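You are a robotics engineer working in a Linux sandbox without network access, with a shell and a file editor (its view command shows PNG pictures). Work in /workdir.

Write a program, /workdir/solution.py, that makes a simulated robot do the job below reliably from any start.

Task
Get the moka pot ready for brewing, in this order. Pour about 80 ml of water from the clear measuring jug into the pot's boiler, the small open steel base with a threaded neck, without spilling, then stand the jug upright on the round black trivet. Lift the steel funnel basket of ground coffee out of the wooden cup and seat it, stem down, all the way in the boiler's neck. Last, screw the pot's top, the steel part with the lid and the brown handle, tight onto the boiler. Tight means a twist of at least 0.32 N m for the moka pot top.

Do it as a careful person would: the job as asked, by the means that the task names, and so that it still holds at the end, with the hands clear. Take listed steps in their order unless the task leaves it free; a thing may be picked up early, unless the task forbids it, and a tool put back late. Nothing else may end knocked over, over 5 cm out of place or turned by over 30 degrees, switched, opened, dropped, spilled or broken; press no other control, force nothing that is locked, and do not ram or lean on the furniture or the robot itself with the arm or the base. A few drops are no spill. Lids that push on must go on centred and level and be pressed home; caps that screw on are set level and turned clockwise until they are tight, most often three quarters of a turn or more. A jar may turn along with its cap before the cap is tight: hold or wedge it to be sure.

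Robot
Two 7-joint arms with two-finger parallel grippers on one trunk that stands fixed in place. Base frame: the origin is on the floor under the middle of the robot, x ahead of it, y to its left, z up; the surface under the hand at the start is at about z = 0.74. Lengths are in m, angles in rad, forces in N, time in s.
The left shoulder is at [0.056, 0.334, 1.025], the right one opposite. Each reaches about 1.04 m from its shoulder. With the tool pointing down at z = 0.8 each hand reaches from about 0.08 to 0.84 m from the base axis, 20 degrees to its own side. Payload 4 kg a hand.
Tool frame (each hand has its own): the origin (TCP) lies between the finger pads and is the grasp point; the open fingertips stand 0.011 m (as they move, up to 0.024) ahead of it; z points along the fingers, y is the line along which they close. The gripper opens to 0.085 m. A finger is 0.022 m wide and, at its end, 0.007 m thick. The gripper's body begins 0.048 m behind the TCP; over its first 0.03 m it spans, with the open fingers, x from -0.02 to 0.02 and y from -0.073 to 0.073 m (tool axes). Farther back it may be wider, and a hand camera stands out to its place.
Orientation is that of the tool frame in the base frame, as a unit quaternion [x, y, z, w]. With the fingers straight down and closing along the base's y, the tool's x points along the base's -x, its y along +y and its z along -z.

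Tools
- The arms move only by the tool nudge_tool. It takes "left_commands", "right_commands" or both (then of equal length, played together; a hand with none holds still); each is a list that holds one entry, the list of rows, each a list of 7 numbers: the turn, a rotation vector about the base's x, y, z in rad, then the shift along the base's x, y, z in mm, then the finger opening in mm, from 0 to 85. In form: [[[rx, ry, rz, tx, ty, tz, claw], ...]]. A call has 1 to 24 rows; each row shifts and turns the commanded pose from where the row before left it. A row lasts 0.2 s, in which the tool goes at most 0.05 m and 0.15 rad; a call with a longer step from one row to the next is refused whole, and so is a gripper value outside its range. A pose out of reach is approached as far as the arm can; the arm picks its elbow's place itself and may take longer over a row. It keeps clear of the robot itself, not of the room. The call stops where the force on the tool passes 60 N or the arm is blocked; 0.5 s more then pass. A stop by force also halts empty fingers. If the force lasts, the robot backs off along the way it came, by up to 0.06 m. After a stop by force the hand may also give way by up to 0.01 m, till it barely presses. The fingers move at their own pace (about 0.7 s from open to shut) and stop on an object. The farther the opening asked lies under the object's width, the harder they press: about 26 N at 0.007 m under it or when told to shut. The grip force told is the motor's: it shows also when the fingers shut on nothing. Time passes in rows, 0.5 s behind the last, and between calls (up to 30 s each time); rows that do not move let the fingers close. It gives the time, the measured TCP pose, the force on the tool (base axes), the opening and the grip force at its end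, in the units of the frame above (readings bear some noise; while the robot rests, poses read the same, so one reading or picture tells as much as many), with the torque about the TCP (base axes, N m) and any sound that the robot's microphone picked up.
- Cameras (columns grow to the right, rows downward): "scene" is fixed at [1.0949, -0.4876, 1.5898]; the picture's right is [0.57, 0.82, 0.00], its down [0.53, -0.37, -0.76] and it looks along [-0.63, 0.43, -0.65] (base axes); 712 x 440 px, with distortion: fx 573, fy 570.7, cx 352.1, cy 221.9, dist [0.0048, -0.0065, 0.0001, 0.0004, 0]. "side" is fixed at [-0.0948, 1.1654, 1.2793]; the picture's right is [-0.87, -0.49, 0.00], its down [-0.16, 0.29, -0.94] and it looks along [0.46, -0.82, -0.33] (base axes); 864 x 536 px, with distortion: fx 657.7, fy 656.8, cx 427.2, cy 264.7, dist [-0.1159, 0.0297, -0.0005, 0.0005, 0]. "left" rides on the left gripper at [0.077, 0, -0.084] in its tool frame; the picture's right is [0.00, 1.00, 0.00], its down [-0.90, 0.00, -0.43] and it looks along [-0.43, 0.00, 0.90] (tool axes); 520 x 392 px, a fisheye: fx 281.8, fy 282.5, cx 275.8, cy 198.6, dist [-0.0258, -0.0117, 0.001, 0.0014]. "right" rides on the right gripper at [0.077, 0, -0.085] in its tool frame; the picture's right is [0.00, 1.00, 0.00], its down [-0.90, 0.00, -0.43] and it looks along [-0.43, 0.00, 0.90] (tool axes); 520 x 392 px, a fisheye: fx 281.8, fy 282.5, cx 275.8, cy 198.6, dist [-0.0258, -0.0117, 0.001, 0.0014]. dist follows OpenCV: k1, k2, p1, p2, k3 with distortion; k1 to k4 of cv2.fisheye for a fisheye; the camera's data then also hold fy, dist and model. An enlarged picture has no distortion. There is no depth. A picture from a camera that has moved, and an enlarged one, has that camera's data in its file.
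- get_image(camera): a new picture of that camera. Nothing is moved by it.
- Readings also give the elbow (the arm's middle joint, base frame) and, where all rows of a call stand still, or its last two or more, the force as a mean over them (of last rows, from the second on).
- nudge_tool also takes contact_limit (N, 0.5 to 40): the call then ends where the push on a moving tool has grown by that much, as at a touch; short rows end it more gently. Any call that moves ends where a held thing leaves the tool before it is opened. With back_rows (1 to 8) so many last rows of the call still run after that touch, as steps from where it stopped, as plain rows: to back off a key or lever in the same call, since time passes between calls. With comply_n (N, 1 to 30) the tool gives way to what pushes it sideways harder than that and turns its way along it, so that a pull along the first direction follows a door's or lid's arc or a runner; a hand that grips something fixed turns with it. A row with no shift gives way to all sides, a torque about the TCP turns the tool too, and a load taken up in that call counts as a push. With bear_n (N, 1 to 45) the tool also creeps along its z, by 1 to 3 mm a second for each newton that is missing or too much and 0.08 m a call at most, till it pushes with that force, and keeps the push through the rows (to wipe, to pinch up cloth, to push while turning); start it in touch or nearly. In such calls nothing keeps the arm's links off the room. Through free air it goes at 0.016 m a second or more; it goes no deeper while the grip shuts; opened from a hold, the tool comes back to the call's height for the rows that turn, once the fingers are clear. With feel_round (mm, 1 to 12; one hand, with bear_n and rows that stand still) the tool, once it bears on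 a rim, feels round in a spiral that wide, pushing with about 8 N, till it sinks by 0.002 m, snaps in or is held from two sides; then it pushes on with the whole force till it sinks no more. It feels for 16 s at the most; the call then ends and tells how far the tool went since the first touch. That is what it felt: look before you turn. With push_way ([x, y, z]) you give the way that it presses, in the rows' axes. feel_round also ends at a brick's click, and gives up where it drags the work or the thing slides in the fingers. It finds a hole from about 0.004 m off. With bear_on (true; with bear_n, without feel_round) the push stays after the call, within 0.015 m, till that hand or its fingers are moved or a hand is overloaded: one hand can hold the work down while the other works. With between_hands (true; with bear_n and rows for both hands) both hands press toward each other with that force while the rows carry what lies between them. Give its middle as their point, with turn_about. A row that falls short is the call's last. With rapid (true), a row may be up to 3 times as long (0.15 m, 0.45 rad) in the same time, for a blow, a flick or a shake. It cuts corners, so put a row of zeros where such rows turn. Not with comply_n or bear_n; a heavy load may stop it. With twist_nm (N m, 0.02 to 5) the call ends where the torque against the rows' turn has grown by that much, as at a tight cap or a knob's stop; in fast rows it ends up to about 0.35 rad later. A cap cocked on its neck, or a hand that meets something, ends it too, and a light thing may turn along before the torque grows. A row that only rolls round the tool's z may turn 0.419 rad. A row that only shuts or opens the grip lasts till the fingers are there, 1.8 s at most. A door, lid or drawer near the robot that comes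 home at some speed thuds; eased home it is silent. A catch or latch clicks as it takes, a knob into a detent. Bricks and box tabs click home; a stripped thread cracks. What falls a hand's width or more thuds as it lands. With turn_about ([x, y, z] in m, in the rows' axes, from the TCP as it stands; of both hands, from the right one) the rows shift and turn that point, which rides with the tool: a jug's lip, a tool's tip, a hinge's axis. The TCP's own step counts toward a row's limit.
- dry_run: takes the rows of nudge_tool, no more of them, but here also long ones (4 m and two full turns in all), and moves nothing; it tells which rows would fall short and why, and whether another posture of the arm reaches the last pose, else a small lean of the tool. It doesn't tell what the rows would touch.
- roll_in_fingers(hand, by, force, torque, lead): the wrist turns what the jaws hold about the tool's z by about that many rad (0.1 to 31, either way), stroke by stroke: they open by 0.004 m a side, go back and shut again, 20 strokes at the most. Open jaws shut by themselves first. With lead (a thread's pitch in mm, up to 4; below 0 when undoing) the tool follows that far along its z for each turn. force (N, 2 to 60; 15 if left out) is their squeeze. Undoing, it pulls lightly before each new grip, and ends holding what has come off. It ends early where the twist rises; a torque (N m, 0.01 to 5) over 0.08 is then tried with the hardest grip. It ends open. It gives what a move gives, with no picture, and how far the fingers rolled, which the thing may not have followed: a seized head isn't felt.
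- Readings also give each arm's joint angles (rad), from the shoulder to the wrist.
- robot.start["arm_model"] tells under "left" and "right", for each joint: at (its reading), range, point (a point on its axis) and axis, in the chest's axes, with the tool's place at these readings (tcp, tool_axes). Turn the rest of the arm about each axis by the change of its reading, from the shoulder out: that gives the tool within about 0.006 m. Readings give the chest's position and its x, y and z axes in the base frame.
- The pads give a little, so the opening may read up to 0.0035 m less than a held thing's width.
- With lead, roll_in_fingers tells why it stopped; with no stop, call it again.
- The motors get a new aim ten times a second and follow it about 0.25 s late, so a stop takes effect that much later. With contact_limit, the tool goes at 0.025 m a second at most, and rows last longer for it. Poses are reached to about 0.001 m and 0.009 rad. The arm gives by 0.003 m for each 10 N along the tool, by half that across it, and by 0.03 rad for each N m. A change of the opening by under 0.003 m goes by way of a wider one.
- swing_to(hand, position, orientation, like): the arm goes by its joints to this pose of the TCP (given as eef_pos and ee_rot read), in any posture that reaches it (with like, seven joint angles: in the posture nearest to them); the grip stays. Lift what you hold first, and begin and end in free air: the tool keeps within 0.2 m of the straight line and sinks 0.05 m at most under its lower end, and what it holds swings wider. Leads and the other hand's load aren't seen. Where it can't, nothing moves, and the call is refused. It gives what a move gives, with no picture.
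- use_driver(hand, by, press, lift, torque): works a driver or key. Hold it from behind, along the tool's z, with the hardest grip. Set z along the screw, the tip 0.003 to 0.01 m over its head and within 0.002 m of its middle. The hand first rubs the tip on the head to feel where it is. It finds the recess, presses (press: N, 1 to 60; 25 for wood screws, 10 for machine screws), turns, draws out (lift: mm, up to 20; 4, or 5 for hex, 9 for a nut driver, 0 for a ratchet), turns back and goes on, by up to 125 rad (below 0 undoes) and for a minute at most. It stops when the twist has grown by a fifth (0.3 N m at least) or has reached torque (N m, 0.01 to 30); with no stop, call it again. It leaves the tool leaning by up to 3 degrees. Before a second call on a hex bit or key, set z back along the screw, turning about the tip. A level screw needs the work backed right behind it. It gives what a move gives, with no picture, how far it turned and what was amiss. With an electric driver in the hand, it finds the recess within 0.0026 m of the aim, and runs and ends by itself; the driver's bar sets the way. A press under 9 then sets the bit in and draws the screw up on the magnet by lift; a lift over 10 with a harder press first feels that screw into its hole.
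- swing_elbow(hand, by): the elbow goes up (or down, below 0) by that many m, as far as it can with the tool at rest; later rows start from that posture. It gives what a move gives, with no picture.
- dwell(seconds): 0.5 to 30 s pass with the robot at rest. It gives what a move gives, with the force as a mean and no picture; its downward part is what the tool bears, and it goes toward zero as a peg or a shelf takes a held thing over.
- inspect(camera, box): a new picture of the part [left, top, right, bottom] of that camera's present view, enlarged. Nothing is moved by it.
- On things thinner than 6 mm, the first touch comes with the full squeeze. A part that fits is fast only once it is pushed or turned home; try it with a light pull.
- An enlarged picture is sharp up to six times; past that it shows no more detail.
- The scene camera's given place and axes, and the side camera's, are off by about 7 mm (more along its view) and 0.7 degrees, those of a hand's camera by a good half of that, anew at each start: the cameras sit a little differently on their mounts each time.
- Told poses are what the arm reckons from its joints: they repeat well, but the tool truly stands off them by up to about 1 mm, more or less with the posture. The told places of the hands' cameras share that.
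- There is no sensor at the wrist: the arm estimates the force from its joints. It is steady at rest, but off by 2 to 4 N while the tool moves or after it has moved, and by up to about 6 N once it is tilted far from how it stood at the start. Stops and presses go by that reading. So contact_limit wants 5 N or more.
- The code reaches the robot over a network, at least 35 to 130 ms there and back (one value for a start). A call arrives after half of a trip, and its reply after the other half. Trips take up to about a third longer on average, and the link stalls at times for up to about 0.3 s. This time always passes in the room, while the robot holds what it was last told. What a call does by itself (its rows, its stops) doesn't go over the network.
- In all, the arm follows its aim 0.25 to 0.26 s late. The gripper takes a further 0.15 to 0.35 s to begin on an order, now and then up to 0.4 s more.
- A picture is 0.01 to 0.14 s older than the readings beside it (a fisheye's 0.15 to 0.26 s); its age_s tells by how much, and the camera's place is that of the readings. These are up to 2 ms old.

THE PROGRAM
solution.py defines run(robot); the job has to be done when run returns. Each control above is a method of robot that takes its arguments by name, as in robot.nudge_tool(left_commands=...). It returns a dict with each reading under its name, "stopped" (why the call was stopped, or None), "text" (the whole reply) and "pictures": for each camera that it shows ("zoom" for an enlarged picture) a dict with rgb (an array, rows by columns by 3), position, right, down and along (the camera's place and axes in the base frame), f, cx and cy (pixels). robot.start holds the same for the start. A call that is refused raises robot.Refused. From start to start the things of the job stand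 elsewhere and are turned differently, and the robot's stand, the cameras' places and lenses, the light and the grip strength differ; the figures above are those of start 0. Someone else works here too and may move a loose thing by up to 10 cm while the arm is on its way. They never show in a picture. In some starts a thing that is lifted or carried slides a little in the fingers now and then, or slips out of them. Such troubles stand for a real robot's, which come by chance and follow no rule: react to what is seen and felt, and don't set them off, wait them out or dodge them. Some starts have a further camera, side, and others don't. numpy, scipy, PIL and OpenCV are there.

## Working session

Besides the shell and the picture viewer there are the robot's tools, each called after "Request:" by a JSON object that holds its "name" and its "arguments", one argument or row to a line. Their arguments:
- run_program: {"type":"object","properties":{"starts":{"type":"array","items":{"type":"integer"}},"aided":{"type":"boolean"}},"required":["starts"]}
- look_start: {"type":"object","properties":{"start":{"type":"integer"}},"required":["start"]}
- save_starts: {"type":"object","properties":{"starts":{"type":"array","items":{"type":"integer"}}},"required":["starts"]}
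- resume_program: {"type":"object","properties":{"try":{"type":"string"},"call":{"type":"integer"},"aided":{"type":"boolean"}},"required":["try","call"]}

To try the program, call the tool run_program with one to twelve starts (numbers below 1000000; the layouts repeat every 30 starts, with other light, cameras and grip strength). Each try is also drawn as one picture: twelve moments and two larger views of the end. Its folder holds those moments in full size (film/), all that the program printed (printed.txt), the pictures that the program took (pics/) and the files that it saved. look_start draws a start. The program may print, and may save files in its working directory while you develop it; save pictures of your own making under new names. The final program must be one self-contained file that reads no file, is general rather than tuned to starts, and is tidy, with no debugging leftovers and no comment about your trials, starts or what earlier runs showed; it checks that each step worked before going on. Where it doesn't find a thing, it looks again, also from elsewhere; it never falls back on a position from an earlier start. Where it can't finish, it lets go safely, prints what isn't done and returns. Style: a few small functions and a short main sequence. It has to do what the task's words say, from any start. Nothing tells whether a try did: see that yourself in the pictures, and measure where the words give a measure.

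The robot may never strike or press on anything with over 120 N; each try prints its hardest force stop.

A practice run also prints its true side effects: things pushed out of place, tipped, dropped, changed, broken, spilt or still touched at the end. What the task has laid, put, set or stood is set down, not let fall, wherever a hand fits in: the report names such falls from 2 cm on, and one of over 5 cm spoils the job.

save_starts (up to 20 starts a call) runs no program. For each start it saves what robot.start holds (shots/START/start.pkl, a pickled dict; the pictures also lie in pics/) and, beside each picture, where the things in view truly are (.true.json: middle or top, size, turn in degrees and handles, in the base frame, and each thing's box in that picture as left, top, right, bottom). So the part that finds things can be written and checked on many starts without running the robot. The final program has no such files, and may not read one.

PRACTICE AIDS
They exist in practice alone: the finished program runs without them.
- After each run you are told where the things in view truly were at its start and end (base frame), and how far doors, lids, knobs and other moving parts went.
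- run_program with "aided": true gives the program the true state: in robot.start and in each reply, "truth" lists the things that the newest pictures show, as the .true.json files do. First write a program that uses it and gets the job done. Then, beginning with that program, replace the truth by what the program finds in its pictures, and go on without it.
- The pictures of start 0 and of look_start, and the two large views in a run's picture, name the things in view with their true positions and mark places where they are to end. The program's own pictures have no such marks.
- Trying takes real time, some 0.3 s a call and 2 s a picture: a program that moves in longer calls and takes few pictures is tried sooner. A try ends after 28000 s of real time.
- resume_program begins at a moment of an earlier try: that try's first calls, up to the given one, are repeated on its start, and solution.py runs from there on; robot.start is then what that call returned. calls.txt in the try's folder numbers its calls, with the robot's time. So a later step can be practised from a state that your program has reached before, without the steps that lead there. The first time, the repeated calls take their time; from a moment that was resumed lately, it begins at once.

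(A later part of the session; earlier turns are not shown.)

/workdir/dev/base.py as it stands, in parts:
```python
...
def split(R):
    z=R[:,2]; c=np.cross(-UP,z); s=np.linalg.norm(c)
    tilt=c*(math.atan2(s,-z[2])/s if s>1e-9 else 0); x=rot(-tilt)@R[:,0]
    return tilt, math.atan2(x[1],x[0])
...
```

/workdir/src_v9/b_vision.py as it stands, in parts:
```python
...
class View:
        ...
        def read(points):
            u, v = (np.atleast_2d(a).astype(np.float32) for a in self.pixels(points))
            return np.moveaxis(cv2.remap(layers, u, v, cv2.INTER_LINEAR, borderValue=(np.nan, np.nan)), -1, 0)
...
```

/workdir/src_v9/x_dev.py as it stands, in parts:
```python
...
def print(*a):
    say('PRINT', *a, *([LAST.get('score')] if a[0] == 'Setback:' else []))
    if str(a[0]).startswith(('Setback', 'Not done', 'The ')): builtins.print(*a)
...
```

Request:
{"name": "run_program", "arguments": {
  "starts": [400,401,402,403,404,405,406,407,408,409,410,411],
  "aided": true
}}

```text
start 400: the program ran to its end; ended at 416 s after 245 calls; force stops 0; side effects: none; picture: runs/062_start400/film.png
truly, at the start (base frame, m): measuring jug middle [0.355, -0.396, 0.812], turned 47.0 degrees; moka boiler middle [0.269, -0.08, 0.771], turned 167.0 degrees; trivet top [0.486, 0.391, 0.754], turned 107.0 degrees; coffee funnel basket middle [0.742, 0.054, 0.8], turned -33.0 degrees; moka boiler neck top [0.272, -0.081, 0.746], turned -66.0 degrees; moka pot lid middle [0.53, -0.2, 0.836], turned to -0.0 degrees (shut 0.0, open 112.0); moka pot top middle [0.53, -0.181, 0.787], turned -90.0 degrees; steel measuring spoon middle [0.537, -0.382, 0.743], turned 75.0 degrees; tall tumbler middle [0.71, -0.36, 0.798], turned -90.0 degrees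; jar lid middle [0.731, 0.158, 0.863], turned 8.0 degrees; espresso cup middle [0.68, -0.47, 0.768], turned -120.0 degrees; teaspoon middle [0.595, -0.49, 0.747], turned -80.0 degrees; battery milk frother middle [0.525, -0.599, 0.753], turned -90.0 degrees; frother switch middle [0.525, -0.61, 0.769], slid to 0.0 (shut 0.0, open 0.008); coffee bean jar middle [0.731, 0.158, 0.805], turned 8.0 degrees
truly, at the end (base frame, m): measuring jug middle [0.478, 0.374, 0.827], turned -175.0 degrees; moka boiler middle [0.275, -0.071, 0.771], turned 120.0 degrees; trivet top [0.486, 0.391, 0.754], turned 107.0 degrees; coffee funnel basket middle [0.276, -0.074, 0.775], turned -35.0 degrees; moka boiler neck top [0.277, -0.074, 0.746], turned -113.0 degrees; frother switch middle [0.525, -0.61, 0.769], slid to 0.0 (shut 0.0, open 0.008)
truly, parts that move: moka pot lid turns from 0 (shut) to 112 (open) degrees: -0 at the start, -0 to -0 on the way, -0 at the end; frother switch slides from 0 (shut) to 8 (open) mm: 0 at the start, 0 to 0 on the way, 0 at the end; frother whisk turns from 0 (shut) to 360 (open) degrees: -0 at the start, -0 to -0 on the way, -0 at the end; mill crank turns from 0 (shut) to 360 (open) degrees: -0 at the start, -0 to -0 on the way, -0 at the end
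The boiler holds about 83 ml of water.
The moka pot is ready.

start 401: the program ran to its end; ended at 413 s after 245 calls; force stops 0; side effects: none; picture: runs/062_start401/film.png
truly, at the start (base frame, m): measuring jug middle [0.373, -0.131, 0.812], turned 149.0 degrees; moka boiler middle [0.317, 0.103, 0.771], turned -133.0 degrees; trivet top [0.421, 0.473, 0.754], turned 8.0 degrees; coffee funnel basket middle [0.792, 0.104, 0.8], turned -33.0 degrees; moka boiler neck top [0.319, 0.105, 0.746], turned -6.0 degrees; moka pot lid middle [0.58, -0.15, 0.836], turned to -0.0 degrees (shut 0.0, open 112.0); trivet middle [0.421, 0.473, 0.747], turned 8.0 degrees; moka pot top middle [0.58, -0.131, 0.787], turned -90.0 degrees; steel measuring spoon middle [0.587, -0.333, 0.743], turned 75.0 degrees; jar lid middle [0.781, 0.208, 0.863], turned 8.0 degrees; coffee bean jar middle [0.781, 0.208, 0.805], turned 8.0 degrees
truly, at the end (base frame, m): measuring jug middle [0.404, 0.472, 0.827], turned -158.0 degrees; moka boiler middle [0.32, 0.11, 0.771], turned 136.0 degrees; trivet top [0.421, 0.473, 0.754], turned 8.0 degrees; coffee funnel basket middle [0.322, 0.108, 0.775], turned -88.0 degrees; moka boiler neck top [0.322, 0.108, 0.746], turned -97.0 degrees
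truly, parts that move: moka pot lid turns from 0 (shut) to 112 (open) degrees: -0 at the start, -0 to -0 on the way, -0 at the end; frother switch slides from 0 (shut) to 8 (open) mm: 0 at the start, 0 to 0 on the way, 0 at the end; mill crank turns from 0 (shut) to 360 (open) degrees: -0 at the start, -0 to -0 on the way, -0 at the end
The boiler holds about 81 ml of water.
The moka pot is ready.

start 402: the program ran to its end; ended at 427 s after 246 calls; force stops 0; side effects: none; picture: runs/062_start402/film.png
truly, at the start (base frame, m): measuring jug middle [0.474, -0.379, 0.812], turned -175.0 degrees; moka boiler middle [0.364, 0.095, 0.771], turned -177.0 degrees; trivet top [0.449, 0.371, 0.754], turned 167.0 degrees; coffee funnel basket middle [0.842, 0.104, 0.8], turned -33.0 degrees; moka boiler neck top [0.367, 0.095, 0.746], turned -51.0 degrees; moka pot lid middle [0.63, -0.15, 0.836], turned to -0.0 degrees (shut 0.0, open 112.0); moka pot top middle [0.63, -0.131, 0.787], turned -90.0 degrees; trivet middle [0.449, 0.371, 0.747], turned 167.0 degrees
truly, at the end (base frame, m): measuring jug middle [0.433, 0.374, 0.827], turned 158.0 degrees; moka boiler middle [0.37, 0.106, 0.771], turned 117.0 degrees; trivet top [0.449, 0.371, 0.754], turned 167.0 degrees; coffee funnel basket middle [0.372, 0.104, 0.775], turned -62.0 degrees; moka boiler neck top [0.371, 0.103, 0.746], turned -116.0 degrees
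truly, parts that move: moka pot lid turns from 0 (shut) to 112 (open) degrees: -0 at the start, -0 to -0 on the way, -0 at the end; frother whisk turns from 0 (shut) to 360 (open) degrees: -0 at the start, -0 to -0 on the way, -0 at the end; mill crank turns from 0 (shut) to 360 (open) degrees: -0 at the start, -0 to -0 on the way, -0 at the end
The boiler holds about 84 ml of water.
The moka pot is ready.

start 403: the program ran to its end; ended at 404 s after 242 calls; force stops 0; side effects: none; picture: runs/062_start403/film.png
truly, at the start (base frame, m): measuring jug middle [0.487, -0.456, 0.812], turned -54.0 degrees; moka boiler middle [0.4, 0.042, 0.771], turned -28.0 degrees; trivet top [0.46, 0.214, 0.754], turned -109.0 degrees; coffee funnel basket middle [0.842, 0.154, 0.8], turned -33.0 degrees; moka boiler neck top [0.397, 0.044, 0.746], turned 98.0 degrees; moka pot lid middle [0.63, -0.1, 0.836], turned to -0.0 degrees (shut 0.0, open 112.0); moka pot top middle [0.63, -0.081, 0.787], turned -90.0 degrees; steel measuring spoon middle [0.637, -0.283, 0.743], turned 75.0 degrees; trivet middle [0.46, 0.214, 0.747], turned -109.0 degrees; tall tumbler middle [0.81, -0.26, 0.798], turned -90.0 degrees; teaspoon middle [0.695, -0.39, 0.747], turned -80.0 degrees; espresso cup middle [0.78, -0.37, 0.768], turned -120.0 degrees; battery milk frother middle [0.625, -0.499, 0.753], turned -90.0 degrees; frother switch middle [0.625, -0.51, 0.769], slid to 0.0 (shut 0.0, open 0.008)
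truly, at the end (base frame, m): measuring jug middle [0.451, 0.226, 0.827], turned 141.0 degrees; moka boiler middle [0.41, 0.055, 0.771], turned -98.0 degrees; trivet top [0.46, 0.214, 0.754], turned -109.0 degrees; coffee funnel basket middle [0.411, 0.058, 0.775], turned -66.0 degrees; moka boiler neck top [0.411, 0.058, 0.746], turned 28.0 degrees
truly, parts that move: moka pot lid turns from 0 (shut) to 112 (open) degrees: -0 at the start, -0 to -0 on the way, -0 at the end; frother switch slides from 0 (shut) to 8 (open) mm: 0 at the start, 0 to 0 on the way, 0 at the end; frother whisk turns from 0 (shut) to 360 (open) degrees: -0 at the start, -0 to -0 on the way, -0 at the end; hot plate dial turns from -170 (shut) to 0 (open) degrees: -170 at the start, -170 to -170 on the way, -170 at the end; mill crank turns from 0 (shut) to 360 (open) degrees: -0 at the start, -0 to -0 on the way, -0 at the end
The boiler holds about 78 ml of water.
The moka pot is ready.

start 404: the program ran to its end; ended at 538 s after 309 calls; force stops 0; side effects: none; picture: runs/062_start404/film.png
truly, at the start (base frame, m): measuring jug middle [0.377, -0.282, 0.812], turned -65.0 degrees; moka boiler middle [0.39, 0.105, 0.771], turned -144.0 degrees; trivet top [0.335, 0.518, 0.754], turned -92.0 degrees; coffee funnel basket middle [0.792, 0.154, 0.8], turned -33.0 degrees; moka boiler neck top [0.393, 0.107, 0.746], turned -18.0 degrees; moka pot lid middle [0.58, -0.1, 0.836], turned to -0.0 degrees (shut 0.0, open 112.0); moka pot top middle [0.58, -0.081, 0.787], turned -90.0 degrees; steel measuring spoon middle [0.587, -0.283, 0.743], turned 75.0 degrees; trivet middle [0.335, 0.518, 0.747], turned -92.0 degrees; jar lid middle [0.781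, 0.258, 0.863], turned 8.0 degrees; tall tumbler middle [0.76, -0.26, 0.798], turned -90.0 degrees
truly, at the end (base frame, m): measuring jug middle [0.323, 0.518, 0.827], turned -174.0 degrees; moka boiler middle [0.393, 0.116, 0.771], turned 179.0 degrees; trivet top [0.335, 0.518, 0.754], turned -92.0 degrees; coffee funnel basket middle [0.397, 0.117, 0.775], turned -45.0 degrees; moka boiler neck top [0.396, 0.116, 0.746], turned -55.0 degrees; trivet middle [0.335, 0.518, 0.747], turned -92.0 degrees
truly, parts that move: moka pot lid turns from 0 (shut) to 112 (open) degrees: -0 at the start, -0 to -0 on the way, -0 at the end; frother whisk turns from 0 (shut) to 360 (open) degrees: -0 at the start, -0 to -0 on the way, -0 at the end; mill crank turns from 0 (shut) to 360 (open) degrees: -0 at the start, -0 to -0 on the way, -0 at the end
The boiler holds about 82 ml of water.
Setback: the top does not go onto the boiler's neck
Setback: the top has slid far in the fingers
The moka pot is ready.

start 405: the program ran to its end; ended at 395 s after 242 calls; force stops 0; side effects: none; picture: runs/062_start405/film.png
truly, at the start (base frame, m): measuring jug middle [0.448, -0.453, 0.812], turned 25.0 degrees; moka boiler middle [0.379, -0.076, 0.771], turned 69.0 degrees; trivet top [0.413, 0.227, 0.754], turned 126.0 degrees; coffee funnel basket middle [0.842, 0.104, 0.8], turned -33.0 degrees; moka boiler neck top [0.378, -0.079, 0.746], turned -164.0 degrees; moka pot lid middle [0.63, -0.15, 0.836], turned to -0.0 degrees (shut 0.0, open 112.0); moka pot top middle [0.63, -0.131, 0.787], turned -90.0 degrees; steel measuring spoon middle [0.637, -0.333, 0.743], turned 75.0 degrees; tall tumbler middle [0.81, -0.31, 0.798],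 turned -90.0 degrees; trivet middle [0.413, 0.227, 0.747], turned 126.0 degrees; teaspoon middle [0.695, -0.44, 0.747], turned -80.0 degrees; espresso cup middle [0.78, -0.42, 0.768], turned -120.0 degrees; battery milk frother middle [0.625, -0.549, 0.753], turned -90.0 degrees; frother switch middle [0.625, -0.56, 0.769], slid to 0.0 (shut 0.0, open 0.008)
truly, at the end (base frame, m): measuring jug middle [0.398, 0.229, 0.827], turned 171.0 degrees; moka boiler middle [0.388, -0.07, 0.771], turned 20.0 degrees; trivet top [0.413, 0.227, 0.754], turned 126.0 degrees; coffee funnel basket middle [0.385, -0.07, 0.775], turned -53.0 degrees; moka boiler neck top [0.385, -0.071, 0.746], turned 146.0 degrees
truly, parts that move: moka pot lid turns from 0 (shut) to 112 (open) degrees: -0 at the start, -0 to -0 on the way, -0 at the end; frother switch slides from 0 (shut) to 8 (open) mm: 0 at the start, 0 to 0 on the way, 0 at the end; frother whisk turns from 0 (shut) to 360 (open) degrees: -0 at the start, -0 to -0 on the way, -0 at the end; mill crank turns from 0 (shut) to 360 (open) degrees: -0 at the start, -0 to -0 on the way, -0 at the end
The boiler holds about 87 ml of water.
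The moka pot is ready.

start 406: the program ran to its end; ended at 352 s after 218 calls; force stops 0; side effects: none; picture: runs/062_start406/film.png
truly, at the start (base frame, m): measuring jug middle [0.463, -0.327, 0.812], turned 178.0 degrees; moka boiler middle [0.539, 0.064, 0.771], turned 128.0 degrees; trivet top [0.58, 0.424, 0.754], turned -78.0 degrees; coffee funnel basket middle [0.842, 0.104, 0.8], turned -33.0 degrees; moka boiler neck top [0.541, 0.062, 0.746], turned -106.0 degrees; moka pot lid middle [0.63, -0.15, 0.836], turned to -0.0 degrees (shut 0.0, open 112.0); moka pot top middle [0.63, -0.131, 0.787], turned -90.0 degrees; steel measuring spoon middle [0.637, -0.333, 0.743], turned 75.0 degrees
truly, at the end (base frame, m): measuring jug middle [0.564, 0.427, 0.827], turned 163.0 degrees; moka boiler middle [0.553, 0.07, 0.771], turned 37.0 degrees; trivet top [0.58, 0.424, 0.754], turned -78.0 degrees; coffee funnel basket middle [0.551, 0.069, 0.775], turned -112.0 degrees; moka boiler neck top [0.551, 0.068, 0.746], turned 164.0 degrees
truly, parts that move: moka pot lid turns from 0 (shut) to 112 (open) degrees: -0 at the start, -0 to -0 on the way, -0 at the end; frother switch slides from 0 (shut) to 8 (open) mm: 0 at the start, 0 to 0 on the way, 0 at the end; frother whisk turns from 0 (shut) to 360 (open) degrees: -0 at the start, -0 to -0 on the way, -0 at the end; mill crank turns from 0 (shut) to 360 (open) degrees: -0 at the start, -0 to -0 on the way, -0 at the end
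The boiler holds about 76 ml of water.
The moka pot is ready.

start 407: the program ran to its end; ended at 436 s after 255 calls; force stops 0; side effects: none; picture: runs/062_start407/film.png
truly, at the start (base frame, m): measuring jug middle [0.396, -0.262, 0.812], turned -7.0 degrees; moka boiler middle [0.435, -0.11, 0.771], turned -105.0 degrees; trivet top [0.436, 0.477, 0.754], turned 32.0 degrees; coffee funnel basket middle [0.792, 0.054, 0.8], turned -33.0 degrees; moka boiler neck top [0.436, -0.107, 0.746], turned 21.0 degrees; moka pot lid middle [0.58, -0.2, 0.836], turned to -0.0 degrees (shut 0.0, open 112.0); moka pot top middle [0.58, -0.181, 0.787], turned -90.0 degrees; steel measuring spoon middle [0.587, -0.383, 0.743], turned 75.0 degrees; jar lid middle [0.781, 0.158, 0.863], turned 8.0 degrees; tall tumbler middle [0.76, -0.36, 0.798], turned -90.0 degrees; trivet middle [0.436, 0.477, 0.747], turned 32.0 degrees
truly, at the end (base frame, m): measuring jug middle [0.42, 0.478, 0.827], turned -172.0 degrees; moka boiler middle [0.442, -0.102, 0.771], turned -171.0 degrees; trivet top [0.436, 0.477, 0.754], turned 32.0 degrees; coffee funnel basket middle [0.445, -0.102, 0.775], turned -98.0 degrees; moka boiler neck top [0.445, -0.102, 0.746], turned -45.0 degrees
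truly, parts that move: moka pot lid turns from 0 (shut) to 112 (open) degrees: -0 at the start, -0 to -0 on the way, -0 at the end; frother switch slides from 0 (shut) to 8 (open) mm: 0 at the start, 0 to 0 on the way, 0 at the end; frother whisk turns from 0 (shut) to 360 (open) degrees: -0 at the start, -0 to -0 on the way, -0 at the end; mill crank turns from 0 (shut) to 360 (open) degrees: -0 at the start, -0 to -0 on the way, -0 at the end
The boiler holds about 82 ml of water.
The moka pot is ready.

start 408: the program ran to its end; ended at 396 s after 235 calls; force stops 0; side effects: none; picture: runs/062_start408/film.png
truly, at the start (base frame, m): measuring jug middle [0.326, -0.367, 0.812], turned 77.0 degrees; moka boiler middle [0.308, -0.15, 0.771], turned 5.0 degrees; trivet top [0.342, 0.202, 0.754], turned -112.0 degrees; coffee funnel basket middle [0.792, 0.054, 0.8], turned -33.0 degrees; moka boiler neck top [0.305, -0.15, 0.746], turned 132.0 degrees; moka pot lid middle [0.58, -0.2, 0.836], turned to -0.0 degrees (shut 0.0, open 112.0); trivet middle [0.342, 0.202, 0.747], turned -112.0 degrees; jar lid middle [0.781, 0.158, 0.863], turned 8.0 degrees; moka pot top middle [0.58, -0.181, 0.787], turned -90.0 degrees; steel measuring spoon middle [0.587, -0.383, 0.743], turned 75.0 degrees; coffee bean jar middle [0.781, 0.158, 0.805], turned 8.0 degrees; wooden grounds cup middle [0.787, 0.051, 0.778], turned -70.0 degrees
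truly, at the end (base frame, m): measuring jug middle [0.328, 0.193, 0.827], turned -150.0 degrees; moka boiler middle [0.315, -0.143, 0.771], turned -39.0 degrees; trivet top [0.342, 0.202, 0.754], turned -112.0 degrees; coffee funnel basket middle [0.313, -0.141, 0.775], turned -40.0 degrees; moka boiler neck top [0.313, -0.141, 0.746], turned 87.0 degrees
truly, parts that move: moka pot lid turns from 0 (shut) to 112 (open) degrees: -0 at the start, -0 to -0 on the way, -0 at the end; frother switch slides from 0 (shut) to 8 (open) mm: 0 at the start, 0 to 0 on the way, 0 at the end; mill crank turns from 0 (shut) to 360 (open) degrees: -0 at the start, -0 to -0 on the way, -0 at the end
The boiler holds about 81 ml of water.
The moka pot is ready.

start 409: the program ran to its end; ended at 421 s after 246 calls; force stops 0; side effects: none; picture: runs/062_start409/film.png
truly, at the start (base frame, m): measuring jug middle [0.382, -0.485, 0.812], turned 129.0 degrees; moka boiler middle [0.409, -0.054, 0.771], turned 134.0 degrees; trivet top [0.356, 0.273, 0.754], turned -38.0 degrees; coffee funnel basket middle [0.792, 0.054, 0.8], turned -33.0 degrees; moka boiler neck top [0.411, -0.056, 0.746], turned -99.0 degrees; moka pot lid middle [0.58, -0.2, 0.836], turned to -0.0 degrees (shut 0.0, open 112.0); trivet middle [0.356, 0.273, 0.747], turned -38.0 degrees; moka pot top middle [0.58, -0.181, 0.787], turned -90.0 degrees; steel measuring spoon middle [0.587, -0.383, 0.743], turned 75.0 degrees; jar lid middle [0.781, 0.158, 0.863], turned 8.0 degrees; coffee bean jar middle [0.781, 0.158, 0.805], turned 8.0 degrees; wooden grounds cup middle [0.787, 0.051, 0.778], turned -70.0 degrees; tall tumbler middle [0.76, -0.36, 0.798], turned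 -90.0 degrees; teaspoon middle [0.645, -0.49, 0.747], turned -80.0 degrees; frother switch middle [0.575, -0.61, 0.769], slid to 0.0 (shut 0.0, open 0.008); battery milk frother middle [0.575, -0.599, 0.753], turned -90.0 degrees
truly, at the end (base frame, m): measuring jug middle [0.342, 0.274, 0.827], turned -174.0 degrees; moka boiler middle [0.426, -0.045, 0.771], turned 62.0 degrees; trivet top [0.356, 0.273, 0.754], turned -38.0 degrees; coffee funnel basket middle [0.424, -0.048, 0.775], turned -83.0 degrees; moka boiler neck top [0.424, -0.048, 0.746], turned -172.0 degrees
truly, parts that move: moka pot lid turns from 0 (shut) to 112 (open) degrees: -0 at the start, -0 to -0 on the way, -0 at the end; frother switch slides from 0 (shut) to 8 (open) mm: 0 at the start, 0 to 0 on the way, 0 at the end; frother whisk turns from 0 (shut) to 360 (open) degrees: -0 at the start, -0 to -0 on the way, -0 at the end; mill crank turns from 0 (shut) to 360 (open) degrees: -0 at the start, -0 to -0 on the way, -0 at the end
The boiler holds about 80 ml of water.
The moka pot is ready.

start 410: the program ran to its end; ended at 406 s after 241 calls; force stops 0; side effects: none; picture: runs/062_start410/film.png
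truly, at the start (base frame, m): measuring jug middle [0.412, -0.278, 0.812], turned -10.0 degrees; moka boiler middle [0.417, -0.015, 0.771], turned -4.0 degrees; trivet top [0.35, 0.446, 0.754], turned -87.0 degrees; coffee funnel basket middle [0.792, 0.104, 0.8], turned -33.0 degrees; moka boiler neck top [0.414, -0.015, 0.746], turned 123.0 degrees; moka pot lid middle [0.58, -0.15, 0.836], turned to -0.0 degrees (shut 0.0, open 112.0); jar lid middle [0.781, 0.208, 0.863], turned 8.0 degrees; moka pot top middle [0.58, -0.131, 0.787], turned -90.0 degrees; coffee bean jar middle [0.781, 0.208, 0.805], turned 8.0 degrees; trivet middle [0.35, 0.446, 0.747], turned -87.0 degrees; steel measuring spoon middle [0.587, -0.333, 0.743], turned 75.0 degrees; wooden grounds cup middle [0.787, 0.101, 0.778], turned -70.0 degrees
truly, at the end (base frame, m): measuring jug middle [0.337, 0.441, 0.827], turned -172.0 degrees; moka boiler middle [0.427, -0.01, 0.771], turned -57.0 degrees; trivet top [0.35, 0.446, 0.754], turned -87.0 degrees; coffee funnel basket middle [0.425, -0.008, 0.775], turned -57.0 degrees; moka boiler neck top [0.425, -0.008, 0.746], turned 70.0 degrees
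truly, parts that move: moka pot lid turns from 0 (shut) to 112 (open) degrees: -0 at the start, -0 to -0 on the way, -0 at the end; frother switch slides from 0 (shut) to 8 (open) mm: 0 at the start, 0 to 0 on the way, 0 at the end; frother whisk turns from 0 (shut) to 360 (open) degrees: -0 at the start, -0 to -0 on the way, -0 at the end; mill crank turns from 0 (shut) to 360 (open) degrees: -0 at the start, -0 to -0 on the way, -0 at the end
The boiler holds about 81 ml of water.
The moka pot is ready.

start 411: the program ran to its end; ended at 415 s after 257 calls; force stops 0; side effects: none; picture: runs/062_start411/film.png
truly, at the start (base frame, m): measuring jug middle [0.363, -0.308, 0.812], turned 8.0 degrees; moka boiler middle [0.368, -0.063, 0.771], turned 41.0 degrees; trivet top [0.43, 0.327, 0.754], turned 173.0 degrees; coffee funnel basket middle [0.792, 0.054, 0.8], turned -33.0 degrees; moka boiler neck top [0.366, -0.065, 0.746], turned 168.0 degrees; moka pot lid middle [0.58, -0.2, 0.836], turned to -0.0 degrees (shut 0.0, open 112.0); moka pot top middle [0.58, -0.181, 0.787], turned -90.0 degrees; jar lid middle [0.781, 0.158, 0.863], turned 8.0 degrees; trivet middle [0.43, 0.327, 0.747], turned 173.0 degrees; coffee bean jar middle [0.781, 0.158, 0.805], turned 8.0 degrees; steel measuring spoon middle [0.587, -0.383, 0.743], turned 75.0 degrees; wooden grounds cup middle [0.787, 0.051, 0.778], turned -70.0 degrees; tall tumbler middle [0.76, -0.36, 0.798], turned -90.0 degrees
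truly, at the end (base frame, m): measuring jug middle [0.418, 0.325, 0.827], turned -154.0 degrees; moka boiler middle [0.382, -0.057, 0.771], turned -23.0 degrees; trivet top [0.43, 0.327, 0.754], turned 173.0 degrees; coffee funnel basket middle [0.38, -0.056, 0.775], turned -73.0 degrees; moka boiler neck top [0.379, -0.055, 0.746], turned 103.0 degrees
truly, parts that move: moka pot lid turns from 0 (shut) to 112 (open) degrees: -0 at the start, -0 to -0 on the way, -0 at the end; frother switch slides from 0 (shut) to 8 (open) mm: 0 at the start, 0 to 0 on the way, 0 at the end; mill crank turns from 0 (shut) to 360 (open) degrees: -0 at the start, -0 to -0 on the way, -0 at the end
The boiler holds about 80 ml of water.
The moka pot is ready.
```

```bash
cd /workdir; python - <<'EOF'
import glob, re, numpy as np
for f in sorted(glob.glob('runs/06[12]*/log.txt')):
    T=[(float(m.group(1)), float(m.group(2).split()[2]), float(m.group(3))) for m in re.finditer(r'twist (\S+) \[[^\]]*\] \[([^\]]*)\] \S+ \S+ (\S+)', open(f).read())]
    if not T: continue
    T=np.array(T); free=T[(T[:,0]>1.3)&(T[:,0]<5.3)]; bound=T[T[:,0]>5.9]
    print(f[5:17], 'free %.2f bound %.2f rise %.2f n %d F %.0f' % (np.mean(free[:,2]), bound[:,2].mean(), bound[:,2].mean()-free[:,2].mean(), len(bound), bound[:,1].mean()), end=' | ')
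EOF
echo; cut -c1-150 runs/062_start404/log.txt | grep -v "ml 0.0\|\] twist" | awk '/step True/{n++} n>=5' | grep -v "fly \|sure \|carry" | head -50;  grep -h "SINK\|REFUSED\|thud" runs/062*/log.txt | cut -c1-150
```

```text
061_start305 free 0.07 bound 0.35 rise 0.29 n 4 F 45 | 061_start306 free -0.04 bound 0.34 rise 0.38 n 3 F 44 | 061_start314 free 0.17 bound 0.50 rise 0.33 n 6 F 45 | 061_start32/ free 0.10 bound 0.55 rise 0.44 n 3 F 45 | 061_start320 free 0.26 bound 0.66 rise 0.40 n 2 F 44 | 061_start321 free 0.00 bound 0.38 rise 0.38 n 3 F 44 | 061_start322 free 0.07 bound 0.40 rise 0.33 n 2 F 32 | 061_start329 free 0.19 bound 0.37 rise 0.18 n 5 F 34 | 061_start330 free 0.17 bound 0.56 rise 0.39 n 3 F 44 | 062_start400 free 0.15 bound 0.61 rise 0.46 n 2 F 46 | 062_start401 free 0.13 bound 0.49 rise 0.36 n 4 F 45 | 062_start402 free 0.11 bound 0.51 rise 0.39 n 3 F 46 | 062_start403 free -0.03 bound 0.44 rise 0.48 n 3 F 45 | 062_start404 free 0.14 bound 0.55 rise 0.41 n 2 F 44 | 062_start405 free 0.10 bound 0.60 rise 0.50 n 2 F 46 | 062_start406 free 0.05 bound 0.42 rise 0.37 n 4 F 45 | 062_start407 free 0.04 bound 0.43 rise 0.39 n 3 F 46 | 062_start408 free -0.02 bound 0.44 rise 0.46 n 2 F 44 | 062_start409 free 0.14 bound 0.60 rise 0.46 n 3 F 45 | 062_start410 free -0.08 bound 0.46 rise 0.54 n 2 F 45 | 062_start411 free -0.04 bound 0.34 rise 0.38 n 3 F 45 | 
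[184] ==== step True clock 323.2 wall 1250
[189] confirm r top True [0.79, 0.63] err [-0.1  1.7 -0. ] 92 [ 0.58  -0.098]
[196] top in hand NEW 0.62 [ -1.1  -0.4 -14.2] in-hand tilt 1.1 w 0.0804 true tilt 0 err [-0.4  0.7 -1.5]
[199] confirm r boiler True [0.9] err [0.3 1.2 2. ] 0 [0.393 0.111]
[200] top in hand same 0.64 [ -1.1  -0.4 -13.4] in-hand tilt 1.1 w 0.0804 true tilt 1 err [-0.1  0.3 -2. ]
[202] top in hand same 0.66 [ -0.5  -0.1 -13.1] in-hand tilt 2.9 w 0.0804 true tilt 1 err [-0.2  1.2 -0.1]
[203]   ! STOPPED right nudge_tool stopped in row 9 (right hand): touch
[203]   at [-0. -0. 91.] [-1.  1. -2.] [-0.21 -0.09  0.04] 0.0804
[204]   at [ 0.4 -0.2 91. ] [-3. -1.  8.] [-0.22 -0.06  0.16] 0.0804
[205] top in hand same 0.66 [ -0.4  -0.3 -13. ] in-hand tilt 2.7 w 0.0804 true tilt 1 err [-0.   1.6 -0.5]
[206]   at [-1.3  1.8 89.6] [ 3. -0.  6.] [-0.14  0.06  0.14] 0.08
[206]   > ['the right tool went since the first touch: [-0.0019, 0.0019, -0.0014]']
[207] top in hand same 0.61 [ -0.6  -0.5 -13.9] in-hand tilt 2.6 w 0.08 true tilt 2 err [ 0.9  1.4 -0.9]
[211]   ! STOPPED right nudge_tool stopped in row 10 (right hand): touch
[211]   at [  -3.2 -150.3   29.4] [-1. -0. -0.] [ 0.01 -0.03 -0.03] 0.0792
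[214]   > ['heard: thud']
[214] PRINT Setback: the top does not go onto the boiler's neck None
[223] confirm r top True [0.74, 0.77] err [-0.6  1.9 -0. ] 74 [ 0.383 -0.041]
[230] top in hand same 0.64 [  0.1  -0.5 -12.8] in-hand tilt 0.4 w 0.0804 true tilt 0 err [-0.1  1.6 -0.2]
[233] confirm r boiler True [0.84] err [0.1 1.6 2. ] 0 [0.389 0.112]
[234] top in hand same 0.54 [  0.8  -0.4 -14. ] in-hand tilt 0.5 w 0.0804 true tilt 0 err [0.1 1.3 0. ]
[236] PRINT Setback: the top has slid far in the fingers [0.35, 0.4]
[242]   ! STOPPED right nudge_tool stopped in row 12 (right hand): touch
[242]   at [  -5.  -151.9   24.4] [-2.  0. -1.] [-0.1  -0.11 -0.04] 0.0804
[252] confirm r top True [0.4, 0.86, 0.53] err [-0.6  0.7 -0. ] 25 [ 0.395 -0.036]
[259] top in hand same 0.62 [ -0.1   0.2 -14.9] in-hand tilt 1.2 w 0.0804 true tilt 0 err [-0.7 -0.3  0. ]
[262] confirm r boiler True [0.83] err [-1.2  1.5  2. ] 0 [0.388 0.111]
[263] top in hand same 0.61 [  0.2   0.8 -15.3] in-hand tilt 1.4 w 0.0804 true tilt 0 err [-0.7  1.  -0.3]
[265] top in hand same 0.53 [ -0.1   0.2 -15.3] in-hand tilt 1.6 w 0.0804 true tilt 0 err [-1.8  1.1 -0.5]
[266]   ! STOPPED right nudge_tool stopped in row 13 (right hand): touch
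[266]   at [ 0.4 -0.2 82. ] [-0.  1. -1.] [-0.23  0.11  0.07] 0.0804
[267]   at [ 0.5 -0.1 81.9] [-2. -2.  8.] [-0.31  0.13  0.19] 0.0804
[268] top in hand same 0.53 [  0.6   0.5 -14.9] in-hand tilt 0.7 w 0.0804 true tilt 0 err [-1.4  1.3 -0.6]
[288] confirm r top True [0.87, 0.81] err [-0.   0.3 -1. ] 64 [0.392 0.113]
[302] ==== step True clock 520.1 wall 1762
[309] PRINT The moka pot is ready.
[309] spent {'nudge_tool': array([156.    , 959.1349]), 'swing_to': array([ 33.    , 169.6047]), 'get_image': array([ 4.    , 11.8737]), 'inspect': ar
[181] SINK aim [ 0.1 -0.9] is [ 1.8  0.6 15.2] tilt [-0.7 -0.5]
[177] SINK aim [ 0.2 -0.4] is [ 2.4  1.4 12.5] tilt [0.2 0.5]
[182] SINK aim [-0.1 -0.5] is [ 3.4 -0.  13.7] tilt [-0.8  0.7]
[177] SINK aim [-0.   0.1] is [ 2.4  0.1 11.9] tilt [-1.3 -0.4]
[180] SINK aim [0.9 0. ] is [ 3.1 -0.  13.9] tilt [-1.1 -0.2]
[214]   > ['heard: thud']
[178] SINK aim [ 0.6 -0.1] is [ 2.2 -0.2 12.9] tilt [-0.8 -0.8]
[152] SINK aim [0.4 0. ] is [ 3.4 -0.1 11.7] tilt [-1.3 -0.4]
[179] SINK aim [ 0.  -0.1] is [ 2.9  0.4 16.1] tilt [-1.1  0.3]
[173] SINK aim [ 0.  -0.4] is [ 2.   0.3 15.1] tilt [0.2 0.2]
[170] SINK aim [ 0.  -0.1] is [ 2.7 -0.4 13.2] tilt [-1.2  0.4]
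[176] SINK aim [1.6 0. ] is [ 2.4 -0.1 12.3] tilt [-0.3 -0.1]
[180] SINK aim [ 0.2 -0.7] is [ 2.6 -0.1 13.2] tilt [-0.8 -0.3]
```

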